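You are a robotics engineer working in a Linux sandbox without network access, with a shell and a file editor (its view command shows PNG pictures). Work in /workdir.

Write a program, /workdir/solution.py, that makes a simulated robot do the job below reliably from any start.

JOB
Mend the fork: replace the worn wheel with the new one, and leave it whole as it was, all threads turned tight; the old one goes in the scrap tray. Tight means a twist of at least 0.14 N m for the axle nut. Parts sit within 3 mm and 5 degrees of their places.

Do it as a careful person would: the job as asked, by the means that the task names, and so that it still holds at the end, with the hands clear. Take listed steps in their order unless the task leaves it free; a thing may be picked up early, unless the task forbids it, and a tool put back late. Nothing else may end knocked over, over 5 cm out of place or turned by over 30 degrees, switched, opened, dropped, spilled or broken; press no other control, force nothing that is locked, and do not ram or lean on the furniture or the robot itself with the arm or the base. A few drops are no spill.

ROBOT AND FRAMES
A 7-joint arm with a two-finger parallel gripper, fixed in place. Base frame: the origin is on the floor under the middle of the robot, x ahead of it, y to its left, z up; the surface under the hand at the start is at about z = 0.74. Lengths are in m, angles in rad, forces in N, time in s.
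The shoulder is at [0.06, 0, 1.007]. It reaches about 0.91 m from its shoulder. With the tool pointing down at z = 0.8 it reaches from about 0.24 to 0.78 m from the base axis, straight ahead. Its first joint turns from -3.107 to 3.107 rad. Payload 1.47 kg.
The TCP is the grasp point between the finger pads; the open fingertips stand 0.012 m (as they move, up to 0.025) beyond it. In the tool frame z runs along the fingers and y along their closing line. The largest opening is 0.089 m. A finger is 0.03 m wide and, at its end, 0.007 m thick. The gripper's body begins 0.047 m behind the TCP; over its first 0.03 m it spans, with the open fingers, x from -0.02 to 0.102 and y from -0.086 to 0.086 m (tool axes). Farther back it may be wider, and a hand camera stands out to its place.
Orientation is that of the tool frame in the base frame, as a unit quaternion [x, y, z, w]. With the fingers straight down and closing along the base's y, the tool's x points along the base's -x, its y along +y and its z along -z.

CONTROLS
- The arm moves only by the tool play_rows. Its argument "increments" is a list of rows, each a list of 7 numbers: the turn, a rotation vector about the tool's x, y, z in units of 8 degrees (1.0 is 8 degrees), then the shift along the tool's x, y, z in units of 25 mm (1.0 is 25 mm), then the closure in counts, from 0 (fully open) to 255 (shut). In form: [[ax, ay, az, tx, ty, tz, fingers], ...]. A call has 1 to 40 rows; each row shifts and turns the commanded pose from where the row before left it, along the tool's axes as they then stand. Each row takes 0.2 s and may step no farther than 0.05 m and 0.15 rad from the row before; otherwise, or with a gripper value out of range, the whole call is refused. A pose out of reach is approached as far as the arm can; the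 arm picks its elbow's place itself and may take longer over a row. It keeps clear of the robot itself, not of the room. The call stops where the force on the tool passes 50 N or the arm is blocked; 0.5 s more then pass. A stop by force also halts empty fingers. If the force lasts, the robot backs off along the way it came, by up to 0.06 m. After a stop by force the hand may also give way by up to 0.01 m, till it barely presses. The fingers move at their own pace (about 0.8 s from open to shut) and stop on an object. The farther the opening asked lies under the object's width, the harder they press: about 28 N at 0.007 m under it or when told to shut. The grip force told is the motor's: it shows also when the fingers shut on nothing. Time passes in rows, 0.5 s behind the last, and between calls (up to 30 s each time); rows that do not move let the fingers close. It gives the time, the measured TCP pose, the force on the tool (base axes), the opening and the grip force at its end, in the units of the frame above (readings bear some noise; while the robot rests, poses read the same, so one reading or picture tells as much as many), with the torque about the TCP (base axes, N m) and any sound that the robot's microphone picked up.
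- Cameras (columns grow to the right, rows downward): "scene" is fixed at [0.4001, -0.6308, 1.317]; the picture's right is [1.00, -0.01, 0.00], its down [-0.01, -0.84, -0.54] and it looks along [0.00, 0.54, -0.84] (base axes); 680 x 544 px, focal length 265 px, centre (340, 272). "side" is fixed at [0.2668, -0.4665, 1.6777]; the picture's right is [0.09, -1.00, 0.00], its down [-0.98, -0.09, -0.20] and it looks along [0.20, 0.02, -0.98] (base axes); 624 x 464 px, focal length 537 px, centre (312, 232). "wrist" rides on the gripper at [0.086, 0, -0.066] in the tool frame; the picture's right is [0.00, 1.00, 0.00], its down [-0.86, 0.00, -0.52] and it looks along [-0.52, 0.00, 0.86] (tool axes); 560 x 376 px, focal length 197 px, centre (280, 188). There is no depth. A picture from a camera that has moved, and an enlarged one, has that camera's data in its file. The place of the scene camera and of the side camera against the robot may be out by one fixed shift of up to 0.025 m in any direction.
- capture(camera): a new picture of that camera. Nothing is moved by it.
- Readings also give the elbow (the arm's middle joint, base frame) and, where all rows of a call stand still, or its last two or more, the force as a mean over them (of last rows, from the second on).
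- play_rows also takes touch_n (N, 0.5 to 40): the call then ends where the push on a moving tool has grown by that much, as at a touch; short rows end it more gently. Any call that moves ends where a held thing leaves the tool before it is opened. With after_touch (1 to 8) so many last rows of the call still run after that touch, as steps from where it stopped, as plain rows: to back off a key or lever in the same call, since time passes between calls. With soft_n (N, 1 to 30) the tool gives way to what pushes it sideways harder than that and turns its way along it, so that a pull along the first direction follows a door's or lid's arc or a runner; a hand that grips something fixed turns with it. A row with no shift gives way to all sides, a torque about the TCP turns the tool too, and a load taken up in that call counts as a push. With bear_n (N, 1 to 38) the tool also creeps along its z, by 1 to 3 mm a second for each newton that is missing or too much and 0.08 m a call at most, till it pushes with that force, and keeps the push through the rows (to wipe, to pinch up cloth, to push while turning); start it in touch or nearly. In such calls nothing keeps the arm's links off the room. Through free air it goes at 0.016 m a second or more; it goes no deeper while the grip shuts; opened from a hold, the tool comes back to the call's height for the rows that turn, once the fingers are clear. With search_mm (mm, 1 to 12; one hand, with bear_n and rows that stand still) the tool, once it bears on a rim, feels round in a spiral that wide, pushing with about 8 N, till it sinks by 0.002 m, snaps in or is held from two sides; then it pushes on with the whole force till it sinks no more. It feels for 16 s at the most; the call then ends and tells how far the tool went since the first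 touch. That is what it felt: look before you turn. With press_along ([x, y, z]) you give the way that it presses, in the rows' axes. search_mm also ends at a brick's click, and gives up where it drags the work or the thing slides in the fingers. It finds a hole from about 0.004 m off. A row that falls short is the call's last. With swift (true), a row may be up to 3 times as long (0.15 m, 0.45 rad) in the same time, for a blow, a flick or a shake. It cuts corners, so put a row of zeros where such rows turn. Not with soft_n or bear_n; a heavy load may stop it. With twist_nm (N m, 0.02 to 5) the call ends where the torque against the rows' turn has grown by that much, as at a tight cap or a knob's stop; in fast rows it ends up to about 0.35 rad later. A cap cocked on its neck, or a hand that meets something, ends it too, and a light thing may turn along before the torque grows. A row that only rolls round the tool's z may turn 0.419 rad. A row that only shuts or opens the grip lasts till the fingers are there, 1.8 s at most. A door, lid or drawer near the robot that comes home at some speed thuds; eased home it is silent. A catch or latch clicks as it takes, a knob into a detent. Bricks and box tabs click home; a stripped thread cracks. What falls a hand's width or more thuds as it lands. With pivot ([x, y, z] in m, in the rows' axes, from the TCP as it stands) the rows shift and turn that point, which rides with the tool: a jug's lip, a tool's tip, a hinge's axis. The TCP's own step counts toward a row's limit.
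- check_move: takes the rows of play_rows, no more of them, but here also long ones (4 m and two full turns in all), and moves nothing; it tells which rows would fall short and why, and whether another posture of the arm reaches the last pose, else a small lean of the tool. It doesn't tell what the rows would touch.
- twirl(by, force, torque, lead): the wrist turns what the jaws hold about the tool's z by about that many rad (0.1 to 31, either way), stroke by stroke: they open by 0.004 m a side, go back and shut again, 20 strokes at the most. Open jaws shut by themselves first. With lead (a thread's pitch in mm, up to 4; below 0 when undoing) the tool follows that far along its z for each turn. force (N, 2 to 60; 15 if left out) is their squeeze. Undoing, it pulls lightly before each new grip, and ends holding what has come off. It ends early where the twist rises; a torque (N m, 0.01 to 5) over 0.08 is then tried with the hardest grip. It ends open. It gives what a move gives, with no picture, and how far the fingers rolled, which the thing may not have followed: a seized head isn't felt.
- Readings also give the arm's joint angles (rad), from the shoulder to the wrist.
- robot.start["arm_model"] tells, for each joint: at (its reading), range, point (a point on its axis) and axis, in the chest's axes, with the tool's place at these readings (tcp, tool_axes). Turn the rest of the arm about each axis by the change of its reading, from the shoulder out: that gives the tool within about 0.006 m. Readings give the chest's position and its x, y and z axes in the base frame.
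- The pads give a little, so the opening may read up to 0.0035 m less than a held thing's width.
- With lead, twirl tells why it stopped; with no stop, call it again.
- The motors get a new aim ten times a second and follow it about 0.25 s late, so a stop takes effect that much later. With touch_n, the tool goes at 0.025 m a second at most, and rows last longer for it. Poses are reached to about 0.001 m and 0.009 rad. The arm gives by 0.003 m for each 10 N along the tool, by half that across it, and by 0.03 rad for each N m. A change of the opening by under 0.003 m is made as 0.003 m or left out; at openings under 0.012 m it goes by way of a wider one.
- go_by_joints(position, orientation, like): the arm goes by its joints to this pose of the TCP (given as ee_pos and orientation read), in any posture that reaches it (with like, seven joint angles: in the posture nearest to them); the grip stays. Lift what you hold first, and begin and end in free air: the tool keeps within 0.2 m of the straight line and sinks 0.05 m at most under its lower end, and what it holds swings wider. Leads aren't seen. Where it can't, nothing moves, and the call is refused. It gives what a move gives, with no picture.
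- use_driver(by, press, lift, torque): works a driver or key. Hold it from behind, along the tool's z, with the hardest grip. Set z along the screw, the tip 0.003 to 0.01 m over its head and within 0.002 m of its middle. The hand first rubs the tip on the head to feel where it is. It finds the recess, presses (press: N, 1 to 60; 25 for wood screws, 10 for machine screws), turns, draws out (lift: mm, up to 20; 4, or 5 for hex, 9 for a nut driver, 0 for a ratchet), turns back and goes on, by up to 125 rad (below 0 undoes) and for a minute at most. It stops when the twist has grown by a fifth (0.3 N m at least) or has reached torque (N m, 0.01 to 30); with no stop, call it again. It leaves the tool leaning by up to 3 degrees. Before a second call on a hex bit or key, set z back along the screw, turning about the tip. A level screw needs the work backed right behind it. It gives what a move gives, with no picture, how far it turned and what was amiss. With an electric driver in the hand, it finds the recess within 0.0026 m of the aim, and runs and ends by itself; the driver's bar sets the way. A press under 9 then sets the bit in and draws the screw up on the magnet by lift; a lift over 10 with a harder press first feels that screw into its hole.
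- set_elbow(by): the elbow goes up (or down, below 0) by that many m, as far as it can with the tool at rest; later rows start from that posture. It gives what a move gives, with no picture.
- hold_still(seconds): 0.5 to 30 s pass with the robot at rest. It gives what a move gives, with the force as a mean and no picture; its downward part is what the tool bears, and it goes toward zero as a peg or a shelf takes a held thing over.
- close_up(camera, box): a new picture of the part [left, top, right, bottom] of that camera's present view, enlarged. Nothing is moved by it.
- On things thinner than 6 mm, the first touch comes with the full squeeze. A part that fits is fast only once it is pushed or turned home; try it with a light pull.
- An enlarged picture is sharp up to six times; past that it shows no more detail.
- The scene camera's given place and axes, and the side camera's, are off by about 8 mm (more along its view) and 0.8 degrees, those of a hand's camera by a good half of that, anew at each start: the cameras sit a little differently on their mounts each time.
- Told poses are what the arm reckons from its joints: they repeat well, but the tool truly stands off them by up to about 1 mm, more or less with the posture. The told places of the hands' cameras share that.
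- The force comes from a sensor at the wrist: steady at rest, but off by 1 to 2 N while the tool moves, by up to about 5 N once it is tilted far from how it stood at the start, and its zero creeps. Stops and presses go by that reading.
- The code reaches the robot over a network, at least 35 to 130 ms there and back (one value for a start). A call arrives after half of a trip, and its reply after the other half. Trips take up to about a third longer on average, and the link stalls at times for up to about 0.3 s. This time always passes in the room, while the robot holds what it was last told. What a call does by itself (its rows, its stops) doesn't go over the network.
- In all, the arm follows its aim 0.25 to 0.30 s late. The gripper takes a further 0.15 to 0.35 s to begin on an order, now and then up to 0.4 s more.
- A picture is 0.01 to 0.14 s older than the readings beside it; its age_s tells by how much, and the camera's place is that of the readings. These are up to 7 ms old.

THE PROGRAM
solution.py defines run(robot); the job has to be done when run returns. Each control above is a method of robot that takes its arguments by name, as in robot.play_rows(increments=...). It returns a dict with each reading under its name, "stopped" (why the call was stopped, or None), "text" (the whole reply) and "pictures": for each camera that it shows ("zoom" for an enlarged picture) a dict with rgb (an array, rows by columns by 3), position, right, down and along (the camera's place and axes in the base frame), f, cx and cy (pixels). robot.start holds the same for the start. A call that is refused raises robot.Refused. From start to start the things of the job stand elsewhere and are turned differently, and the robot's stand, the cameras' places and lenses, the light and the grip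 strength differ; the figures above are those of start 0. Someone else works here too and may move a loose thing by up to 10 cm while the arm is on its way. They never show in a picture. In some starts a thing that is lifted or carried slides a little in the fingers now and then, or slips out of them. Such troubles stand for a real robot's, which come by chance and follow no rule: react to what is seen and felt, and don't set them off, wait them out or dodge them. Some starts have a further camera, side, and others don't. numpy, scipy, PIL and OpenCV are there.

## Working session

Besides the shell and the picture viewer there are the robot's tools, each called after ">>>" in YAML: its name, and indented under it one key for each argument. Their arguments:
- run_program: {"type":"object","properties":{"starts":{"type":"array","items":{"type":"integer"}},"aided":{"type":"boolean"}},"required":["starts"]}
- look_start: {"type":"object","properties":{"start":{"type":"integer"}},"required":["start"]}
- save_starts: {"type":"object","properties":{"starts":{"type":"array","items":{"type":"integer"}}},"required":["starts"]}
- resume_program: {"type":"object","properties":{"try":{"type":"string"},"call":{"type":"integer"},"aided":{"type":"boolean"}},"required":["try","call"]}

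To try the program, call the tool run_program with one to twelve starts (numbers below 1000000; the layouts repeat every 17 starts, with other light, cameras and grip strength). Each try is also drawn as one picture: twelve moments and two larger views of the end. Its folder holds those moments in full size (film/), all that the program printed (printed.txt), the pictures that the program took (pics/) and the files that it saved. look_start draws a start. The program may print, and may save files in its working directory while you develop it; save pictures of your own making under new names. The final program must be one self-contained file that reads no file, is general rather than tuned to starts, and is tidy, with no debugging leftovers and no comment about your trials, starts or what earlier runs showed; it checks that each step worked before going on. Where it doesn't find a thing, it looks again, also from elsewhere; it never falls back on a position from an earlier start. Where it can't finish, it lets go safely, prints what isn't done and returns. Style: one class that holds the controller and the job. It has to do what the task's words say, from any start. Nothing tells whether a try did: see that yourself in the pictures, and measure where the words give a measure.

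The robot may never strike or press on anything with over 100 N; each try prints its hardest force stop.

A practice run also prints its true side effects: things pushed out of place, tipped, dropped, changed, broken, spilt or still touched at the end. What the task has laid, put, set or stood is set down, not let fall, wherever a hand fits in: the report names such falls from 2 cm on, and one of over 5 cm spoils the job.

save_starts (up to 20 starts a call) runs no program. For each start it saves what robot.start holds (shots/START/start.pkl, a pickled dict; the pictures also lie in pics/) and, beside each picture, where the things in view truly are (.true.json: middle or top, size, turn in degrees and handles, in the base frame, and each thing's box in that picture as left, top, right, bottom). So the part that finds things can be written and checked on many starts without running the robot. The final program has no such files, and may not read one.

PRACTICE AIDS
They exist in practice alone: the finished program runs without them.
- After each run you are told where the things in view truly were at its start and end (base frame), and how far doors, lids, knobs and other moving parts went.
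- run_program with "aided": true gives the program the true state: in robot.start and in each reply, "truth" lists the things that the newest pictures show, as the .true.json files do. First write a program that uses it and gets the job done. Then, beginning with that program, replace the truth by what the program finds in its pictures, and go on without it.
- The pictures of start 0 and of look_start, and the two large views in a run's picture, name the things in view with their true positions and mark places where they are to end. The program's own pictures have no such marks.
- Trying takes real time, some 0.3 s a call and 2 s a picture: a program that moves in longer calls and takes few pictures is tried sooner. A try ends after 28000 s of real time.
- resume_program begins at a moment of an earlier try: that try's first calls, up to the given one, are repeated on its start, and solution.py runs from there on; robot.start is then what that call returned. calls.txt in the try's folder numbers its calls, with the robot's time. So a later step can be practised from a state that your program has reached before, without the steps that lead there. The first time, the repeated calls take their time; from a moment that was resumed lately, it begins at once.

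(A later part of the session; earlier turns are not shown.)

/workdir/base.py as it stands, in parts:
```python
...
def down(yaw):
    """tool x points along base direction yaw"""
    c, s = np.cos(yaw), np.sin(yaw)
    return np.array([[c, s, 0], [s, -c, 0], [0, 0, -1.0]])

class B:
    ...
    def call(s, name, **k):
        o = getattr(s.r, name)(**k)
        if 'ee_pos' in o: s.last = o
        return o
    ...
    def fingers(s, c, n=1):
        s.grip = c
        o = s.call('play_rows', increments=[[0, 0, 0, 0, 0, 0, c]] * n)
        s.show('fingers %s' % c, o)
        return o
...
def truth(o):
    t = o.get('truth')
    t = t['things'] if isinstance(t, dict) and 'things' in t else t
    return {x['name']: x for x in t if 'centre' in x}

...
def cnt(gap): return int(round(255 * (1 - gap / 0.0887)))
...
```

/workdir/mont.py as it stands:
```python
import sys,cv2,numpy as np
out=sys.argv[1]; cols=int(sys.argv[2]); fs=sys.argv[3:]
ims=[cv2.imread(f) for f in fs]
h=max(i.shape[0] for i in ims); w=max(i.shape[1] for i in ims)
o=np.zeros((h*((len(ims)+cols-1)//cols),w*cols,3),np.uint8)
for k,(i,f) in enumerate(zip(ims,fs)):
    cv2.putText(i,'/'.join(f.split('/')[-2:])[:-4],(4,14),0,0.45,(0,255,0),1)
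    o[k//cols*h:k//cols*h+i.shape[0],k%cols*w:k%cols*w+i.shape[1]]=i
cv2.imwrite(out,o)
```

>>> resume_program:
  try: "004_start1"
  call: 55
  aided: true

```text
start 1: the program ran to its end; ended at 340 s after 56 calls; force stops 0; side effects: sf scrap is still touched; picture: runs/007_start1/film.png
truly, at the start (base frame, m): new wheel middle [0.366, -0.179, 0.757], turned 135.0 degrees; red fork leg middle [0.47, -0.392, 0.812], turned -90.0 degrees; axle nut middle [0.47, -0.37, 0.824], turned -90.0 degrees; worn wheel middle [0.47, -0.37, 0.789], turned -90.0 degrees; scrap tray top [0.336, -0.537, 0.744], turned -101.0 degrees; roller bearing middle [0.445, -0.02, 0.744], turned 71.0 degrees; shaft nut middle [0.36, -0.015, 0.747], turned -90.0 degrees; orange star wheel middle [0.495, 0.055, 0.747], turned 2.0 degrees; belt pulley middle [0.375, 0.065, 0.748], turned -90.0 degrees; roller shaft middle [0.46, 0.18, 0.83], turned -90.0 degrees
truly, at the end (base frame, m): new wheel middle [0.366, -0.179, 0.757], turned 135.0 degrees; red fork leg middle [0.36, -0.387, 0.745], turned -90.0 degrees; axle nut middle [0.36, -0.311, 0.747], turned 83.0 degrees; worn wheel middle [0.471, -0.37, 0.868], turned -90.0 degrees; scrap tray top [0.47, -0.37, 0.85], turned 1.0 degrees; scrap tray middle [0.47, -0.37, 0.86], turned 1.0 degrees; fork leaflet middle [0.781, -0.459, 0.873], turned -89.0 degrees; roller bearing middle [0.445, -0.02, 0.744], turned 71.0 degrees; shaft nut middle [0.36, -0.015, 0.747], turned -90.0 degrees; orange star wheel middle [0.495, 0.055, 0.747], turned 2.0 degrees
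3893, 0.8696] F [0.2, -0.4, -0.6] T [0.07, 0.04, -0.01] gap 0.036 28.2  err [ 0.2  0.7 -0.4] 
mv [0.3606, -0.3905, 0.7802] F [0.6, -0.5, -0.2] T [0.07, 0.1, 0.0] gap 0.036 27.2  err [ 0.6 -0.5  0.2] 
mv [0.3602, -0.3902, 0.7665] F [0.3, -0.4, 0.5] T [0.1, 0.04, 0.0] gap 0.036 28.0 stopped in row 9: the force on the tool changed by err [ 0.2 -0.2 11.5] 
fingers 94 t 308.0 [0.3602, -0.3902, 0.7665] F [0.5, -0.6, -0.1] T [0.11, 0.07, 0.0] gap 0.0564 0.1 stop None
mv [0.3595, -0.3889, 0.8798] F [0.5, -0.1, -0.6] T [0.03, 0.08, -0.01] gap 0.0564 0.1  err [-0.5  1.1 -0.2] 
   TRUE red fork leg [0.36, -0.387, 0.745] -90.0 0 [0.74, 0.75]
fingers 0 t 310.7 [0.3597, -0.3894, 0.8802] F [0.5, -0.7, 0.0] T [0.1, 0.08, 0.0] gap 0.0884 0.2 stop None
mv [0.4705, -0.3708, 0.8796] F [0.8, -0.6, -0.2] T [0.08, 0.12, -0.01] gap 0.0884 0.1  err [ 0.5 -0.8 -0.4] 
mv [0.4708, -0.3702, 0.7917] F [0.6, -0.5, 0.0] T [0.07, 0.08, -0.01] gap 0.0884 0.1  err [ 0.8 -0.2 -0.3] 
fingers 60 t 316.6 [0.4705, -0.3701, 0.7918] F [0.3, -0.6, 0.0] T [0.08, 0.08, 0.0] gap 0.0755 21.8 stop None
mv [0.4703, -0.3704, 0.8077] F [0.6, -0.2, -1.7] T [0.04, 0.09, -0.01] gap 0.0755 21.9  err [ 0.1 -0.3 -0.2] 
mv [0.4703, -0.3701, 0.8239] F [0.2, -0.1, -1.8] T [0.02, 0.04, -0.01] gap 0.0755 22.4  err [0.  0.1 0.1] 
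mv [0.47, -0.3704, 0.8392] F [0.0, -0.4, -1.9] T [0.05, 0.01, 0.0] gap 0.0755 22.0  err [-0.3 -0.3 -0.7] 
mv [0.4706, -0.3703, 0.8553] F [0.1, -0.2, -2.2] T [0.03, 0.02, -0.01] gap 0.0755 22.1  err [ 0.4 -0.1 -0.4] 
mv [0.4703, -0.3701, 0.8703] F [0.3, -0.1, -2.3] T [0.03, 0.05, 0.0] gap 0.0755 22.0  err [-0.   0.1 -0.3] 
   TRUE worn wheel [0.47, -0.37, 0.868] -90.0 1 [0.85, 0.886]
mv [0.336, -0.5372, 0.8712] F [0.0, -0.3, -1.5] T [0.05, 0.01, 0.0] gap 0.0755 22.1  err [ 0.  -0.2  1.2] 
mv [0.3363, -0.5376, 0.7907] F [0.6, -0.4, -0.9] T [0.05, 0.08, 0.0] gap 0.0755 22.4  err [ 0.3 -0.6  0.7] 
mv [0.3364, -0.5375, 0.7646] F [0.8, -1.3, -0.1] T [0.13, 0.06, -0.01] gap 0.0755 22.4 stopped in row 15: the force on the tool changed b err [ 0.4 -0.5  9.6] 
fingers 0 t 334.0 [0.3361, -0.5373, 0.7637] F [0.2, -0.6, -2.4] T [0.1, 0.02, 0.0] gap 0.0877 0.1 stop None
mv [0.336, -0.5366, 0.8798] F [0.6, -0.6, -2.7] T [0.08, 0.08, 0.0] gap 0.0877 0.2  err [ 0.   0.4 -0.2] 
   TRUE worn wheel [0.336, -0.537, 0.879] 168.0 0 [0.861, 0.897]
   TRUE scrap tray [0.335, -0.536, 0.871] -101.0 0 [0.857, 0.886]
mv [0.47, -0.3699, 0.8679] F [0.6, -0.2, -3.4] T [0.04, 0.09, 0.0] gap 0.0877 0.0  err [ 0.   0.1 -2.1]
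```

```bash
cd /workdir; R=$(ls -d runs/* | tail -1); head -22 $R/printed.txt; python3 mont.py my/m.png 3 $R/{a,b,c,d,e,f,g,j}.png;  python3 mont.py my/m2.png 3 $R/{bs,cs,gs,hs,is,js}.png
```

```text
mv [0.4698, -0.3702, 0.8724] F [1.3, -0.5, -0.6] T [0.09, 0.19, 0.0] gap 0.0255 27.5  err [ 0.  -0.2 -0.6] 
mv [0.3596, -0.3098, 0.8731] F [0.8, -0.7, -1.2] T [0.11, 0.12, -0.01] gap 0.0255 28.0  err [-0.4  0.2  0.1] 
mv [0.3603, -0.3112, 0.7808] F [0.6, -0.6, -0.3] T [0.09, 0.08, 0.0] gap 0.0255 27.9  err [ 0.3 -1.2  0.8] 
mv [0.3602, -0.3108, 0.7681] F [0.6, -0.4, 0.6] T [0.07, 0.11, 0.0] gap 0.0255 26.9 stopped in row 9: the force on the tool changed by err [ 0.2 -0.8  8.1] 
fingers 126 t 287.0 [0.3602, -0.3108, 0.7681] F [0.6, -0.4, -0.2] T [0.07, 0.1, 0.0] gap 0.0449 0.0 stop None
mv [0.36, -0.31, 0.8807] F [0.7, -0.5, -0.6] T [0.09, 0.1, 0.0] gap 0.0449 0.2  err [0.  0.  0.7] 
   TRUE axle nut [0.36, -0.311, 0.747] 83.0 0 [0.74, 0.753]
fingers 94 t 289.7 [0.36, -0.31, 0.8805] F [0.7, -0.7, -0.2] T [0.11, 0.1, 0.0] gap 0.0558 0.1 stop None
mv [0.4702, -0.3945, 0.8797] F [1.0, -0.3, -0.4] T [0.03, 0.14, -0.01] gap 0.0558 0.2  err [ 0.2 -0.5 -0.3] 
mv [0.4701, -0.395, 0.8335] F [0.6, -0.3, 0.1] T [0.05, 0.08, 0.0] gap 0.0558 0.1  err [ 0.1 -1.   0.5] 
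fingers 175 t 294.6 [0.4698, -0.3945, 0.833] F [0.6, -0.8, 0.2] T [0.12, 0.1, 0.0] gap 0.036 27.8 stop None
mv [0.4698, -0.3942, 0.8366] F [0.7, -0.7, -1.0] T [0.11, 0.1, 0.0] gap 0.036 28.3  err [-0.2  0.1 -0.5] 
mv [0.4697, -0.3943, 0.8405] F [0.6, -0.3, -1.2] T [0.06, 0.1, -0.01] gap 0.036 28.0  err [-0.3 -0.  -0.5] 
mv [0.4699, -0.3944, 0.8443] F [0.6, -0.2, -1.1] T [0.03, 0.09, 0.0] gap 0.036 28.1  err [ 0.  -0.1 -0.5] 
mv [0.4699, -0.3944, 0.8487] F [0.6, -0.5, -0.9] T [0.07, 0.1, 0.0] gap 0.036 27.5  err [ 0.  -0.1  0. ] 
mv [0.47, -0.3944, 0.8688] F [0.3, -0.2, -1.0] T [0.03, 0.04, -0.01] gap 0.036 27.8  err [ 0.1 -0.1  0.1] 
   TRUE red fork leg [0.47, -0.392, 0.848] -90.0 1 [0.842, 0.853]
   TRUE worn wheel [0.47, -0.37, 0.789] -90.0 0 [0.771, 0.806]
mv [0.3602, -0.3893, 0.8696] F [0.2, -0.4, -0.6] T [0.07, 0.04, -0.01] gap 0.036 28.2  err [ 0.2  0.7 -0.4] 
mv [0.3606, -0.3905, 0.7802] F [0.6, -0.5, -0.2] T [0.07, 0.1, 0.0] gap 0.036 27.2  err [ 0.6 -0.5  0.2] 
mv [0.3602, -0.3902, 0.7665] F [0.3, -0.4, 0.5] T [0.1, 0.04, 0.0] gap 0.036 28.0 stopped in row 9: the force on the tool changed by err [ 0.2 -0.2 11.5] 
fingers 94 t 308.0 [0.3602, -0.3902, 0.7665] F [0.5, -0.6, -0.1] T [0.11, 0.07, 0.0] gap 0.0564 0.1 stop None
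```

View /workdir/my/m.png

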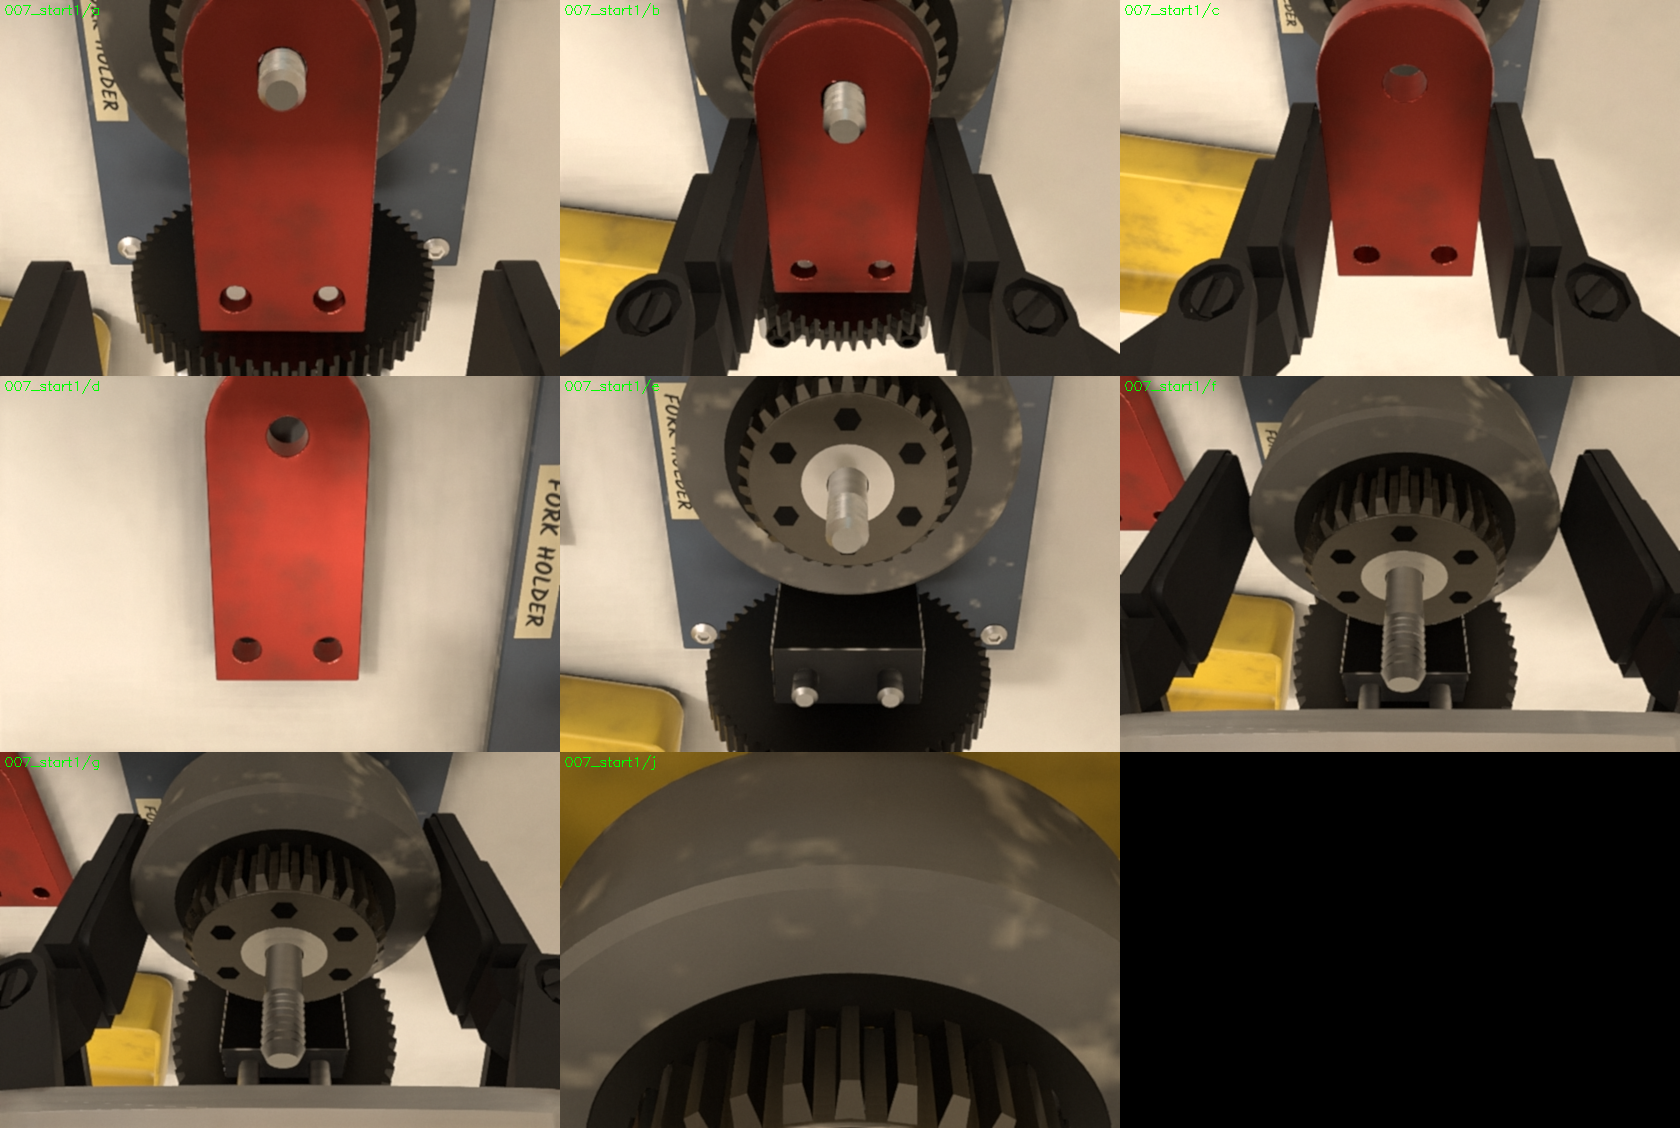

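View /workdir/my/m2.png

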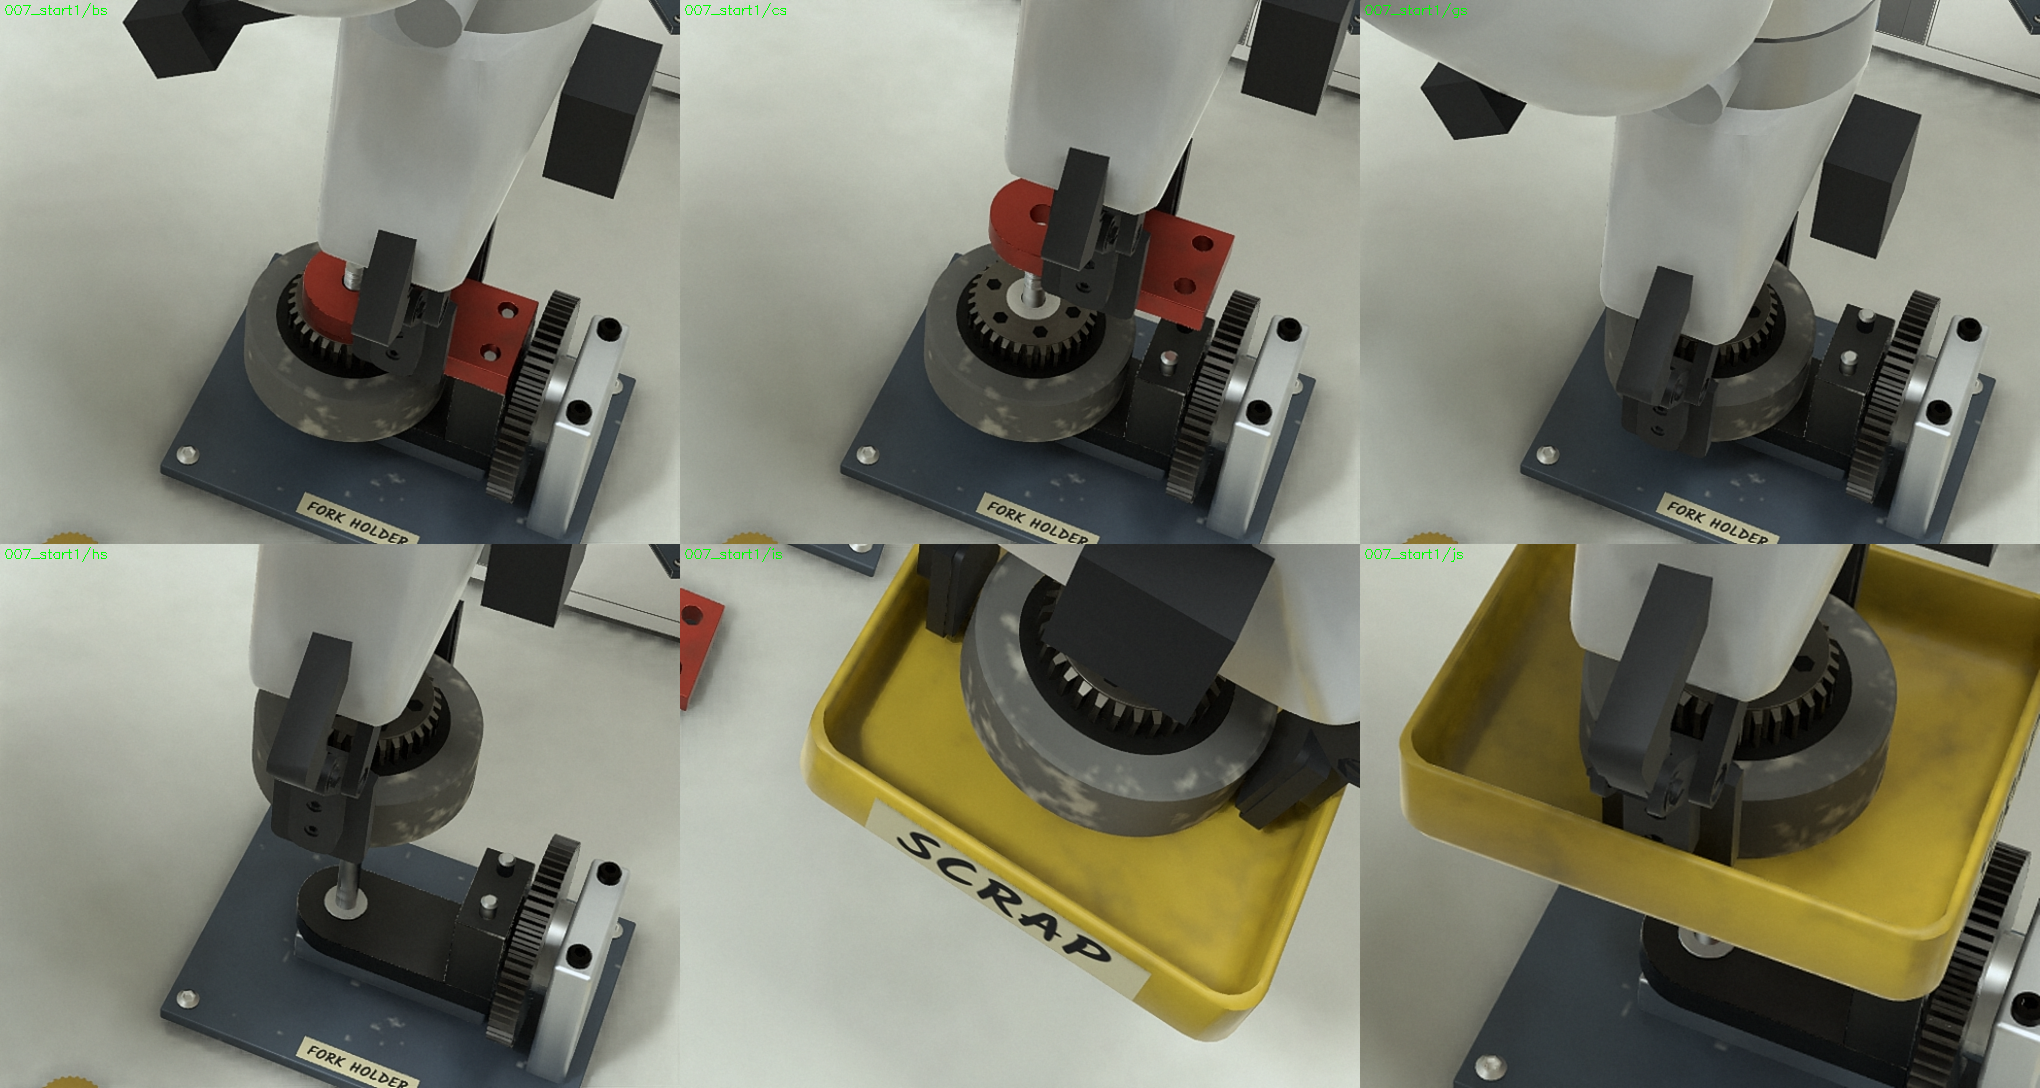

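```bash
cd /workdir; sed -n '92,104p' runs/007_start1/calls.txt | tr '\n' ';'; cat > e5.py <<'EOF'
def run(robot):
    b = B(robot); b.grip=60
    A = np.array([0.47,-0.37,0.0]); Y=np.pi/2; D=down(Y); z=lambda h: np.array([0,0,h])
    T=np.array([0.336,-0.537,0]); W=np.array([0.366,-0.179,0])
    b.mv(T+z(0.87),down(np.radians(79))); b.mv(T+z(0.78)); b.mv(T+z(0.755),step=0.002,touch_n=3)
    b.fingers(cnt(0.085)); b.mv(T+z(0.88),step=0.02); b.tr('worn wheel','scrap tray'); b.szoom('is',T+z(0.76))
    b.mv(A+z(0.87),D); b.zoom('j',A+[0,-0.02,0.81],70); b.szoom('js',A+z(0.8),40)
    b.fingers(0)
    b.mv(W+z(0.87),down(np.pi/4)); b.mv(W+z(0.80)); b.zoom('k',W+z(0.77),70); b.tr('new wheel')
    b.mv(W+z(0.761),step=0.01); b.fingers(cnt(0.068)); b.zoom('l',W+z(0.77),140)
    b.mv(W+z(0.86)); b.mv(A+z(0.86),D); b.tr('new wheel'); b.zoom('m',A+z(0.87),140); b.szoom('ms',A+z(0.8),40)
    for off in [1,1.5,2,2.5,3]:
        P=A+[0,off*0.001,0]
        b.mv(P+z(0.852),tag=None); print('off',off); o=b.mv(P+z(0.835),step=0.002,touch_n=6); b.tr('new wheel')
        b.mv(b.ap*[1,1,0]+z(0.858),step=0.005,tag=None)
EOF
cat base.py e5.py > solution.py
```

```text
92 316.6 s play_rows;93 316.7 s close_up;94 316.8 s close_up;95 318.4 s play_rows;96 320.1 s play_rows;97 321.7 s play_rows;98 323.3 s play_rows;99 324.1 s play_rows;100 324.2 s capture;101 324.5 s close_up;102 327.9 s play_rows;103 329.1 s play_rows;104 332.8 s play_rows;
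```

>>> resume_program:
  try: "007_start1"
  call: 99
  aided: true

```text
start 1: the program ran to its end; ended at 374 s after 45 calls; force stops 0; side effects: none; picture: runs/008_start1/film.png
truly, at the start (base frame, m): new wheel middle [0.366, -0.179, 0.757], turned 135.0 degrees; red fork leg middle [0.47, -0.392, 0.812], turned -90.0 degrees; axle nut middle [0.47, -0.37, 0.824], turned -90.0 degrees; worn wheel middle [0.47, -0.37, 0.789], turned -90.0 degrees; scrap tray top [0.336, -0.537, 0.744], turned -101.0 degrees; roller bearing middle [0.445, -0.02, 0.744], turned 71.0 degrees; shaft nut middle [0.36, -0.015, 0.747], turned -90.0 degrees; orange star wheel middle [0.495, 0.055, 0.747], turned 2.0 degrees; belt pulley middle [0.375, 0.065, 0.748], turned -90.0 degrees; roller shaft middle [0.46, 0.18, 0.83], turned -90.0 degrees
truly, at the end (base frame, m): new wheel middle [0.306, -0.196, 0.757], turned 137.0 degrees; red fork leg middle [0.36, -0.387, 0.745], turned -90.0 degrees; axle nut middle [0.36, -0.311, 0.747], turned 83.0 degrees; worn wheel middle [0.336, -0.537, 0.761], turned -101.0 degrees; scrap tray top [0.336, -0.537, 0.744], turned -101.0 degrees; scrap tray middle [0.336, -0.537, 0.754], turned -101.0 degrees; fork leaflet middle [0.781, -0.459, 0.873], turned -89.0 degrees; roller bearing middle [0.445, -0.02, 0.744], turned 71.0 degrees; shaft nut middle [0.36, -0.015, 0.747], turned -90.0 degrees; orange star wheel middle [0.495, 0.055, 0.747], turned 2.0 degrees
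0.0755 21.8  err [1.5 0.4 1.2] 
mv [0.3364, -0.5381, 0.7817] F [0.6, -0.4, -1.6] T [0.05, 0.09, 0.0] gap 0.0755 22.5  err [ 0.4 -1.1  1.7] 
mv [0.3358, -0.5371, 0.7649] F [0.2, -0.6, -1.9] T [0.09, 0.03, 0.0] gap 0.0755 22.0 stopped in row 10: the force on the tool changed b err [-0.2 -0.1  9.9] 
fingers 11 t 331.0 [0.3359, -0.5372, 0.7651] F [0.2, -0.1, -0.4] T [0.02, 0.03, 0.0] gap 0.0853 0.3 stop None
mv [0.336, -0.5371, 0.8798] F [0.4, 0.2, -0.4] T [-0.01, 0.07, 0.0] gap 0.0853 0.1  err [ 0.  -0.1 -0.2] 
   TRUE worn wheel [0.336, -0.537, 0.761] -101.0 0 [0.744, 0.779]
   TRUE scrap tray [0.336, -0.537, 0.754] -101.0 0 [0.74, 0.768]
mv [0.4702, -0.3705, 0.8697] F [0.6, -0.5, -0.1] T [0.08, 0.09, 0.0] gap 0.0853 0.0  err [ 0.2 -0.5 -0.3] 
fingers 0 t 338.2 [0.4702, -0.3704, 0.8696] F [0.6, -0.7, -0.1] T [0.11, 0.09, 0.0] gap 0.0887 0.0 stop None
mv [0.3654, -0.1787, 0.8704] F [0.5, -0.4, 0.1] T [0.07, 0.08, -0.01] gap 0.0887 0.1  err [-0.6  0.3  0.4] 
mv [0.3668, -0.1783, 0.8002] F [0.4, -0.8, 0.0] T [0.11, 0.05, 0.01] gap 0.0887 0.1  err [0.8 0.7 0.2] 
   TRUE new wheel [0.318, -0.192, 0.758] 135.0 1 [0.74, 0.776]
mv [0.3663, -0.1791, 0.7614] F [0.6, -0.4, 0.0] T [0.05, 0.09, -0.01] gap 0.0887 0.0  err [ 0.3 -0.1  0.4] 
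fingers 60 t 344.1 [0.3661, -0.179, 0.7611] F [0.5, -0.7, -0.2] T [0.11, 0.09, -0.01] gap 0.068 0.0 stop None
mv [0.3653, -0.179, 0.8604] F [0.6, -0.3, 0.2] T [0.04, 0.09, 0.0] gap 0.068 0.1  err [-0.7  0.   0.4] 
mv [0.47, -0.3705, 0.8599] F [0.2, -0.1, -0.3] T [0.02, 0.03, -0.01] gap 0.068 0.1  err [ 0.  -0.5 -0.1] 
   TRUE new wheel [0.306, -0.196, 0.757] 137.0 0 [0.74, 0.775]
off 1
mv [0.4695, -0.3693, 0.8348] F [0.2, -0.1, -0.1] T [0.01, 0.03, 0.0] gap 0.068 0.1  err [-0.5 -0.3 -0.2] 
   TRUE new wheel [0.306, -0.196, 0.757] 137.0 0 [0.74, 0.775]
off 1.5
mv [0.4699, -0.3686, 0.8343] F [0.4, -0.1, -0.4] T [0.01, 0.07, 0.0] gap 0.068 0.0  err [-0.1 -0.1 -0.7] 
   TRUE new wheel [0.306, -0.196, 0.757] 137.0 0 [0.74, 0.775]
off 2
mv [0.4703, -0.3676, 0.8344] F [0.0, -0.2, -0.3] T [0.03, 0.0, 0.0] gap 0.068 0.0  err [ 0.3  0.4 -0.6] 
   TRUE new wheel [0.306, -0.196, 0.757] 137.0 0 [0.74, 0.775]
off 2.5
mv [0.47, -0.368, 0.835] F [0.3, -0.6, 0.2] T [0.1, 0.05, 0.0] gap 0.068 0.1  err [ 0.  -0.5  0. ] 
   TRUE new wheel [0.306, -0.196, 0.757] 137.0 0 [0.74, 0.775]
off 3
mv [0.4699, -0.3671, 0.834] F [0.3, -0.1, -0.1] T [0.01, 0.04, -0.01] gap 0.068 0.0  err [-0.1 -0.1 -1. ] 
   TRUE new wheel [0.306, -0.196, 0.757] 137.0 0 [0.74, 0.775]
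```

```bash
cd /workdir; R=$(ls -d runs/* | tail -1); head -12 $R/printed.txt; python3 mont.py my/m.png 3 $R/{j,k,l,m,is,ms}.png
```

```text
mv [0.3375, -0.5366, 0.8712] F [0.6, 0.6, -1.4] T [-0.07, 0.06, -0.01] gap 0.0755 21.8  err [1.5 0.4 1.2] 
mv [0.3364, -0.5381, 0.7817] F [0.6, -0.4, -1.6] T [0.05, 0.09, 0.0] gap 0.0755 22.5  err [ 0.4 -1.1  1.7] 
mv [0.3358, -0.5371, 0.7649] F [0.2, -0.6, -1.9] T [0.09, 0.03, 0.0] gap 0.0755 22.0 stopped in row 10: the force on the tool changed b err [-0.2 -0.1  9.9] 
fingers 11 t 331.0 [0.3359, -0.5372, 0.7651] F [0.2, -0.1, -0.4] T [0.02, 0.03, 0.0] gap 0.0853 0.3 stop None
mv [0.336, -0.5371, 0.8798] F [0.4, 0.2, -0.4] T [-0.01, 0.07, 0.0] gap 0.0853 0.1  err [ 0.  -0.1 -0.2] 
   TRUE worn wheel [0.336, -0.537, 0.761] -101.0 0 [0.744, 0.779]
   TRUE scrap tray [0.336, -0.537, 0.754] -101.0 0 [0.74, 0.768]
mv [0.4702, -0.3705, 0.8697] F [0.6, -0.5, -0.1] T [0.08, 0.09, 0.0] gap 0.0853 0.0  err [ 0.2 -0.5 -0.3] 
fingers 0 t 338.2 [0.4702, -0.3704, 0.8696] F [0.6, -0.7, -0.1] T [0.11, 0.09, 0.0] gap 0.0887 0.0 stop None
mv [0.3654, -0.1787, 0.8704] F [0.5, -0.4, 0.1] T [0.07, 0.08, -0.01] gap 0.0887 0.1  err [-0.6  0.3  0.4] 
mv [0.3668, -0.1783, 0.8002] F [0.4, -0.8, 0.0] T [0.11, 0.05, 0.01] gap 0.0887 0.1  err [0.8 0.7 0.2] 
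   TRUE new wheel [0.318, -0.192, 0.758] 135.0 1 [0.74, 0.776]
```

View /workdir/my/m.png

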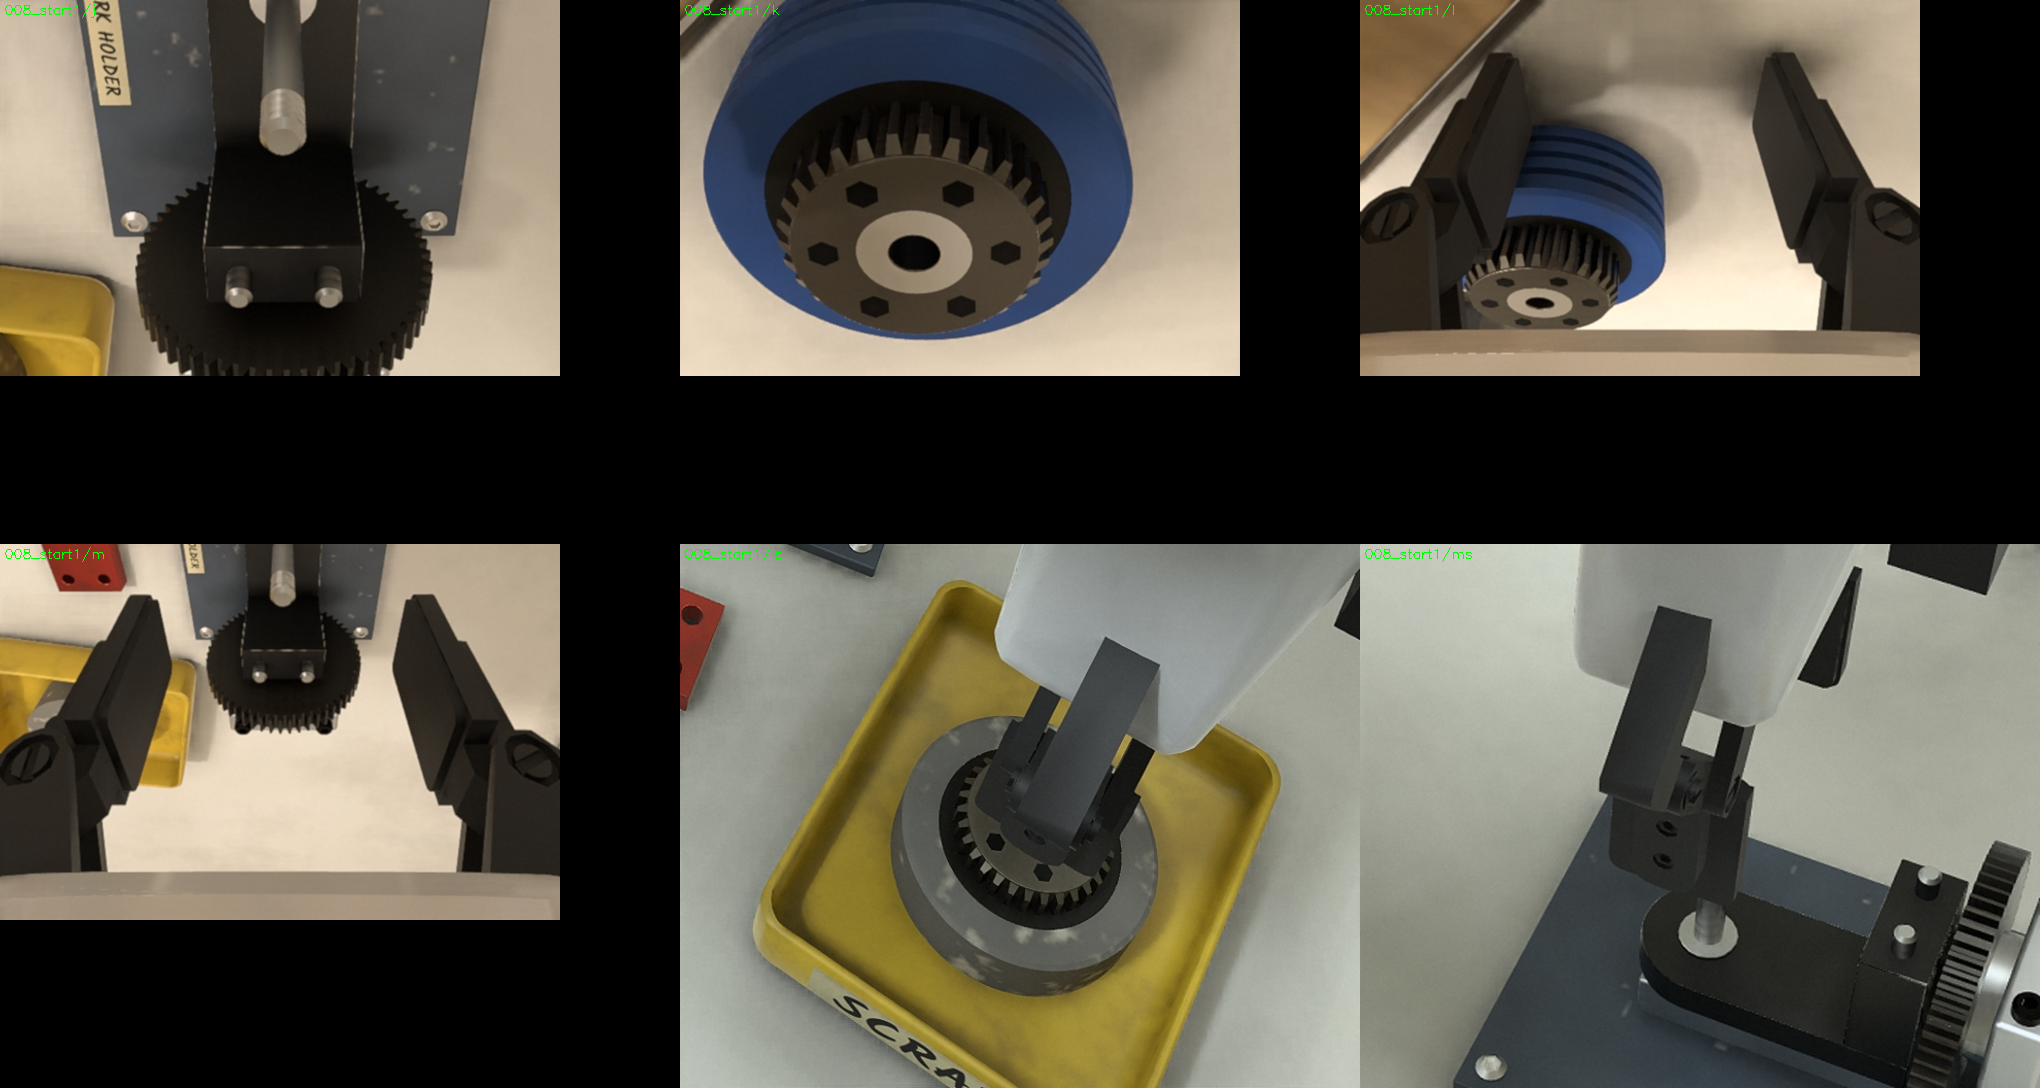

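```bash
cd /workdir; tail -32 runs/008_start1/calls.txt | head -12| tr '\n' ';'; cat > e5.py <<'EOF'
def run(robot):
    b = B(robot); b.grip=60
    A = np.array([0.47,-0.37,0.0]); Y=np.pi/2; D=down(Y); z=lambda h: np.array([0,0,h])
    W=np.array([0.306,-0.196,0])
    b.mv(A+z(0.88)); b.fingers(0)
    b.mv(W+z(0.87),down(np.pi/4)); b.mv(W+z(0.80)); b.tr('new wheel')
    b.mv(W+z(0.761),step=0.01); b.fingers(cnt(0.068)); b.zoom('l',W+z(0.77),140)
    b.mv(W+z(0.86)); b.mv(A+z(0.86),D); b.tr('new wheel'); b.zoom('m',A+z(0.87),140); b.szoom('ms',A+z(0.8),40)
    for off in [0.5,1,1.5,2,2.5,3]:
        P=A+[0,off*0.001,0]
        b.mv(P+z(0.852),tag=None); print('off',off); o=b.mv(P+z(0.835),step=0.002,touch_n=6); b.tr('new wheel')
        b.mv(b.ap*[1,1,0]+z(0.858),step=0.005,tag=None)
    b.mv(A+z(0.852)); b.mv(A+z(0.785),step=0.003,touch_n=6); b.tr('new wheel')
EOF
cat base.py e5.py > solution.py
```

```text
113 340.2 s play_rows;114 341.2 s play_rows;115 341.3 s close_up;116 341.4 s capture;117 342.8 s play_rows;118 344.1 s play_rows;119 344.2 s close_up;120 345.4 s play_rows;121 348.0 s play_rows;122 348.1 s capture;123 348.2 s close_up;124 348.3 s close_up;
```

>>> resume_program:
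  try: "008_start1"
  call: 144
  aided: true

```text
start 1: the program ran to its end; ended at 420 s after 42 calls; force stops 0; side effects: sf wheel is still touched; picture: runs/009_start1/film.png
truly, at the start (base frame, m): new wheel middle [0.366, -0.179, 0.757], turned 135.0 degrees; red fork leg middle [0.47, -0.392, 0.812], turned -90.0 degrees; axle nut middle [0.47, -0.37, 0.824], turned -90.0 degrees; worn wheel middle [0.47, -0.37, 0.789], turned -90.0 degrees; scrap tray top [0.336, -0.537, 0.744], turned -101.0 degrees; roller bearing middle [0.445, -0.02, 0.744], turned 71.0 degrees; shaft nut middle [0.36, -0.015, 0.747], turned -90.0 degrees; orange star wheel middle [0.495, 0.055, 0.747], turned 2.0 degrees; belt pulley middle [0.375, 0.065, 0.748], turned -90.0 degrees; roller shaft middle [0.46, 0.18, 0.83], turned -90.0 degrees
truly, at the end (base frame, m): new wheel middle [0.47, -0.37, 0.789], turned -179.0 degrees; red fork leg middle [0.36, -0.387, 0.745], turned -90.0 degrees; axle nut middle [0.36, -0.311, 0.747], turned 83.0 degrees; worn wheel middle [0.336, -0.537, 0.761], turned -101.0 degrees; scrap tray top [0.336, -0.537, 0.744], turned -101.0 degrees; scrap tray middle [0.336, -0.537, 0.754], turned -101.0 degrees; fork leaflet middle [0.781, -0.459, 0.873], turned -89.0 degrees; roller bearing middle [0.445, -0.02, 0.744], turned 71.0 degrees; shaft nut middle [0.36, -0.015, 0.747], turned -90.0 degrees; orange star wheel middle [0.495, 0.055, 0.747], turned 2.0 degrees; belt pulley middle [0.375, 0.065, 0.748], turned -90.0 degrees
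0.1  0.5 -0.1] 
fingers 0 t 376.2 [0.4704, -0.3697, 0.8802] F [0.3, -0.1, -0.5] T [0.01, 0.05, -0.01] gap 0.0887 0.0 stop None
mv [0.305, -0.1949, 0.8696] F [-0.1, 0.2, 0.0] T [-0.01, 0.0, 0.0] gap 0.0887 0.1  err [-1.   1.1 -0.4] 
mv [0.3067, -0.1963, 0.7997] F [0.6, -0.5, -0.4] T [0.08, 0.08, -0.01] gap 0.0887 0.3  err [ 0.7 -0.3 -0.3] 
   TRUE new wheel [0.306, -0.196, 0.757] 137.0 0 [0.74, 0.775]
mv [0.3067, -0.1957, 0.7611] F [0.6, -0.4, -0.1] T [0.06, 0.08, 0.0] gap 0.0887 0.0  err [0.7 0.3 0.1] 
fingers 60 t 382.5 [0.3064, -0.1956, 0.7612] F [-0.1, 0.2, 0.9] T [0.08, 0.03, 0.0] gap 0.0755 24.6 stop None
mv [0.306, -0.1958, 0.8592] F [0.7, -0.2, -2.3] T [0.03, 0.09, -0.01] gap 0.0755 24.4  err [ 0.   0.2 -0.8] 
mv [0.4708, -0.3708, 0.861] F [0.6, -0.4, -2.2] T [0.04, 0.06, 0.0] gap 0.0755 24.9  err [ 0.8 -0.8  1. ] 
   TRUE new wheel [0.471, -0.37, 0.857] -179.0 0 [0.84, 0.875]
off 0.5
mv [0.4699, -0.3695, 0.8446] F [0.4, -0.4, -2.0] T [0.01, 0.08, -0.01] gap 0.0755 24.2 stopped in row 6: the force on the tool changed by err [-0.1  0.   9.6] 
   TRUE new wheel [0.47, -0.369, 0.841] -179.0 0 [0.823, 0.859]
off 1
mv [0.4698, -0.3696, 0.8362] F [1.3, -2.8, -0.9] T [0.04, 0.07, -0.01] gap 0.0755 24.9  err [-0.2 -0.6  1.2] 
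   TRUE new wheel [0.47, -0.369, 0.833] -179.0 0 [0.815, 0.85]
off 1.5
mv [0.4696, -0.3694, 0.836] F [0.7, -2.8, -0.3] T [0.0, 0.04, -0.01] gap 0.0755 24.7  err [-0.4 -0.9  1. ] 
   TRUE new wheel [0.47, -0.369, 0.832] -179.0 0 [0.814, 0.85]
off 2
mv [0.4706, -0.3696, 0.8362] F [2.4, -3.9, -2.4] T [0.03, 0.08, 0.0] gap 0.0755 24.9 stopped in row 9: the force on the tool changed by err [ 0.6 -1.6  1.2] 
   TRUE new wheel [0.47, -0.369, 0.833] -179.0 1 [0.815, 0.851]
off 2.5
mv [0.4699, -0.3688, 0.8459] F [1.0, -2.9, -1.1] T [0.06, 0.07, 0.0] gap 0.0755 24.4 stopped in row 6: the force on the tool changed by err [-0.1 -1.3 10.9] 
   TRUE new wheel [0.47, -0.369, 0.842] -179.0 1 [0.824, 0.86]
off 3
mv [0.4698, -0.3695, 0.8446] F [1.4, -3.6, -3.5] T [-0.03, 0.01, 0.0] gap 0.0755 24.1 stopped in row 7: the force on the tool changed by err [-0.2 -2.5  9.6] 
   TRUE new wheel [0.47, -0.369, 0.841] -179.0 1 [0.823, 0.859]
mv [0.4698, -0.3699, 0.8523] F [0.3, -0.3, -1.9] T [0.05, 0.04, 0.0] gap 0.0755 24.5  err [-0.2  0.1  0.3] 
mv [0.4703, -0.3701, 0.7927] F [0.2, -0.4, 0.1] T [0.1, 0.05, 0.0] gap 0.0755 24.6 stopped in row 23: the force on the tool changed b err [ 0.3 -0.1  7.7] 
   TRUE new wheel [0.47, -0.37, 0.789] -179.0 1 [0.771, 0.807]
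```

```bash
cd /workdir; tail -2 runs/009_start1/calls.txt | tr '\n' ';'; cat > e6.py <<'EOF'
def run(robot):
    b = B(robot); b.grip=60
    A = np.array([0.47,-0.37,0.0]); Y=np.pi/2; D=down(Y); z=lambda h: np.array([0,0,h])
    b.fingers(0); b.mv(A+z(0.88),D,step=0.02,tag=None); b.tr('new wheel','red fork leg','axle nut')
    t=truth(b.call('capture',camera='scene'))
    L=np.array(t['red fork leg']['centre'])*[1,1,0]+[0,-0.002,0]
    b.fingers(cnt(0.056))
    b.mv(L+z(0.88),tag=None); b.mv(L+z(0.80),tag=None); b.mv(L+z(0.7665),step=0.01); b.tr('red fork leg')
    b.fingers(cnt(0.028)); b.mv(L+z(0.87),tag=None)
    G=A+[0,-0.024,0]
    b.mv(G+z(0.87)); b.tr('red fork leg')
    for off,dy in [([0,0],0),([1.5,0],0),([0,1.5],0),([2.5,0],0),([0,2.5],0),([0,-2.5],0),([0,0],2),([0,0],4)]:
        P=G+[off[0]*0.001,off[1]*0.001,0]; a=np.radians(dy); P=P+[0.024*np.sin(a),0,0]
        b.mv(P+z(0.859),down(Y+a),tag=None); print('off',off,dy); o=b.mv(P+z(0.828),step=0.003,touch_n=8); b.tr('red fork leg')
        b.mv(b.ap*[1,1,0]+z(0.862),step=0.005,tag=None)
    b.mv(G+z(0.859),D,tag=None); b.mv(G+z(0.828),step=0.003,touch_n=8); b.fingers(cnt(0.05)); b.mv(G+z(0.88),tag=None); b.tr('red fork leg','axle nut')
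EOF
cat base.py e6.py > solution.py
```

```text
185 419.9 s play_rows;186 420.1 s capture;
```

>>> resume_program:
  try: "009_start1"
  call: 186
  aided: true

```text
start 1: the program ran to its end; ended at 475 s after 50 calls; force stops 0; side effects: none; picture: runs/010_start1/film.png
truly, at the start (base frame, m): new wheel middle [0.366, -0.179, 0.757], turned 135.0 degrees; red fork leg middle [0.47, -0.392, 0.812], turned -90.0 degrees; axle nut middle [0.47, -0.37, 0.824], turned -90.0 degrees; worn wheel middle [0.47, -0.37, 0.789], turned -90.0 degrees; scrap tray top [0.336, -0.537, 0.744], turned -101.0 degrees; roller bearing middle [0.445, -0.02, 0.744], turned 71.0 degrees; shaft nut middle [0.36, -0.015, 0.747], turned -90.0 degrees; orange star wheel middle [0.495, 0.055, 0.747], turned 2.0 degrees; belt pulley middle [0.375, 0.065, 0.748], turned -90.0 degrees; roller shaft middle [0.46, 0.18, 0.83], turned -90.0 degrees
truly, at the end (base frame, m): new wheel middle [0.47, -0.37, 0.789], turned -179.0 degrees; red fork leg middle [0.47, -0.392, 0.812], turned -90.0 degrees; axle nut middle [0.36, -0.311, 0.747], turned 83.0 degrees; worn wheel middle [0.336, -0.537, 0.761], turned -101.0 degrees; scrap tray top [0.336, -0.537, 0.744], turned -101.0 degrees; scrap tray middle [0.336, -0.537, 0.754], turned -101.0 degrees; fork leaflet middle [0.781, -0.459, 0.873], turned -89.0 degrees; roller bearing middle [0.445, -0.02, 0.744], turned 71.0 degrees; shaft nut middle [0.36, -0.015, 0.747], turned -90.0 degrees
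.036 27.5 stop None
mv [0.4707, -0.3946, 0.8704] F [0.1, -0.7, -0.5] T [0.09, 0.0, -0.01] gap 0.036 27.5  err [ 0.7 -0.6  0.4] 
   TRUE red fork leg [0.471, -0.393, 0.848] -90.0 0 [0.843, 0.853]
off [0, 0] 0
mv [0.4708, -0.3941, 0.8512] F [0.0, 0.1, -0.4] T [0.06, 0.05, 0.0] gap 0.036 27.8 stopped in row 6: the force on the tool changed by err [ 0.8 -0.1 23.2] 
   TRUE red fork leg [0.471, -0.393, 0.83] -90.0 1 [0.824, 0.835]
off [1.5, 0] 0
mv [0.4709, -0.3935, 0.8499] F [-0.3, -0.2, -1.2] T [0.11, 0.08, 0.02] gap 0.036 27.3 stopped in row 6: the force on the tool changed by err [-0.6  0.5 21.9] 
   TRUE red fork leg [0.471, -0.392, 0.829] -90.0 1 [0.823, 0.835]
off [0, 1.5] 0
mv [0.4705, -0.3927, 0.834] F [-0.4, 0.0, 0.9] T [0.04, 0.02, -0.03] gap 0.036 27.9 stopped in row 11: the force on the tool changed b err [ 0.5 -0.2  6. ] 
   TRUE red fork leg [0.471, -0.392, 0.812] -90.0 1 [0.807, 0.818]
off [2.5, 0] 0
mv [0.4734, -0.3948, 0.8523] F [0.3, -0.4, -0.2] T [0.09, 0.05, -0.01] gap 0.036 27.8 stopped in row 6: the force on the tool changed by err [ 0.9 -0.8 24.3] 
   TRUE red fork leg [0.473, -0.394, 0.831] -90.0 1 [0.825, 0.837]
off [0, 2.5] 0
mv [0.4706, -0.3925, 0.8338] F [-0.4, -1.2, 1.3] T [0.03, 0.01, -0.01] gap 0.036 27.0 stopped in row 11: the force on the tool changed b err [ 0.6 -1.   5.8] 
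   TRUE red fork leg [0.471, -0.391, 0.813] -90.0 1 [0.807, 0.818]
off [0, -2.5] 0
mv [0.4707, -0.3977, 0.8526] F [0.4, -0.4, 0.0] T [-0.01, 0.01, 0.01] gap 0.036 27.4 stopped in row 6: the force on the tool changed by err [ 0.7 -1.2 24.6] 
   TRUE red fork leg [0.471, -0.397, 0.831] -90.0 1 [0.825, 0.837]
off [0, 0] 2
mv [0.4713, -0.3934, 0.8505] F [-0.1, 0.4, 0.1] T [0.07, 0.05, 0.01] gap 0.036 27.6 stopped in row 6: the force on the tool changed by err [ 0.5  0.6 22.5] 
   TRUE red fork leg [0.471, -0.393, 0.829] -88.0 1 [0.823, 0.835]
off [0, 0] 4
mv [0.4717, -0.3938, 0.8505] F [0.1, 0.0, -0.7] T [0.14, 0.03, -0.01] gap 0.036 27.7 stopped in row 6: the force on the tool changed by err [ 0.   0.2 22.5] 
   TRUE red fork leg [0.472, -0.393, 0.829] -86.0 1 [0.823, 0.835]
mv [0.4698, -0.3931, 0.8342] F [0.1, 0.6, 0.0] T [0.1, 0.05, 0.01] gap 0.036 27.0 stopped in row 11: the force on the tool changed b err [-0.2  0.9  6.2] 
fingers 111 t 473.9 [0.4702, -0.3941, 0.8338] F [0.5, -0.3, -0.3] T [0.04, 0.07, 0.0] gap 0.0503 0.1 stop None
   TRUE red fork leg [0.47, -0.392, 0.812] -90.0 1 [0.806, 0.817]
   TRUE axle nut [0.36, -0.311, 0.747] 83.0 0 [0.74, 0.753]
```

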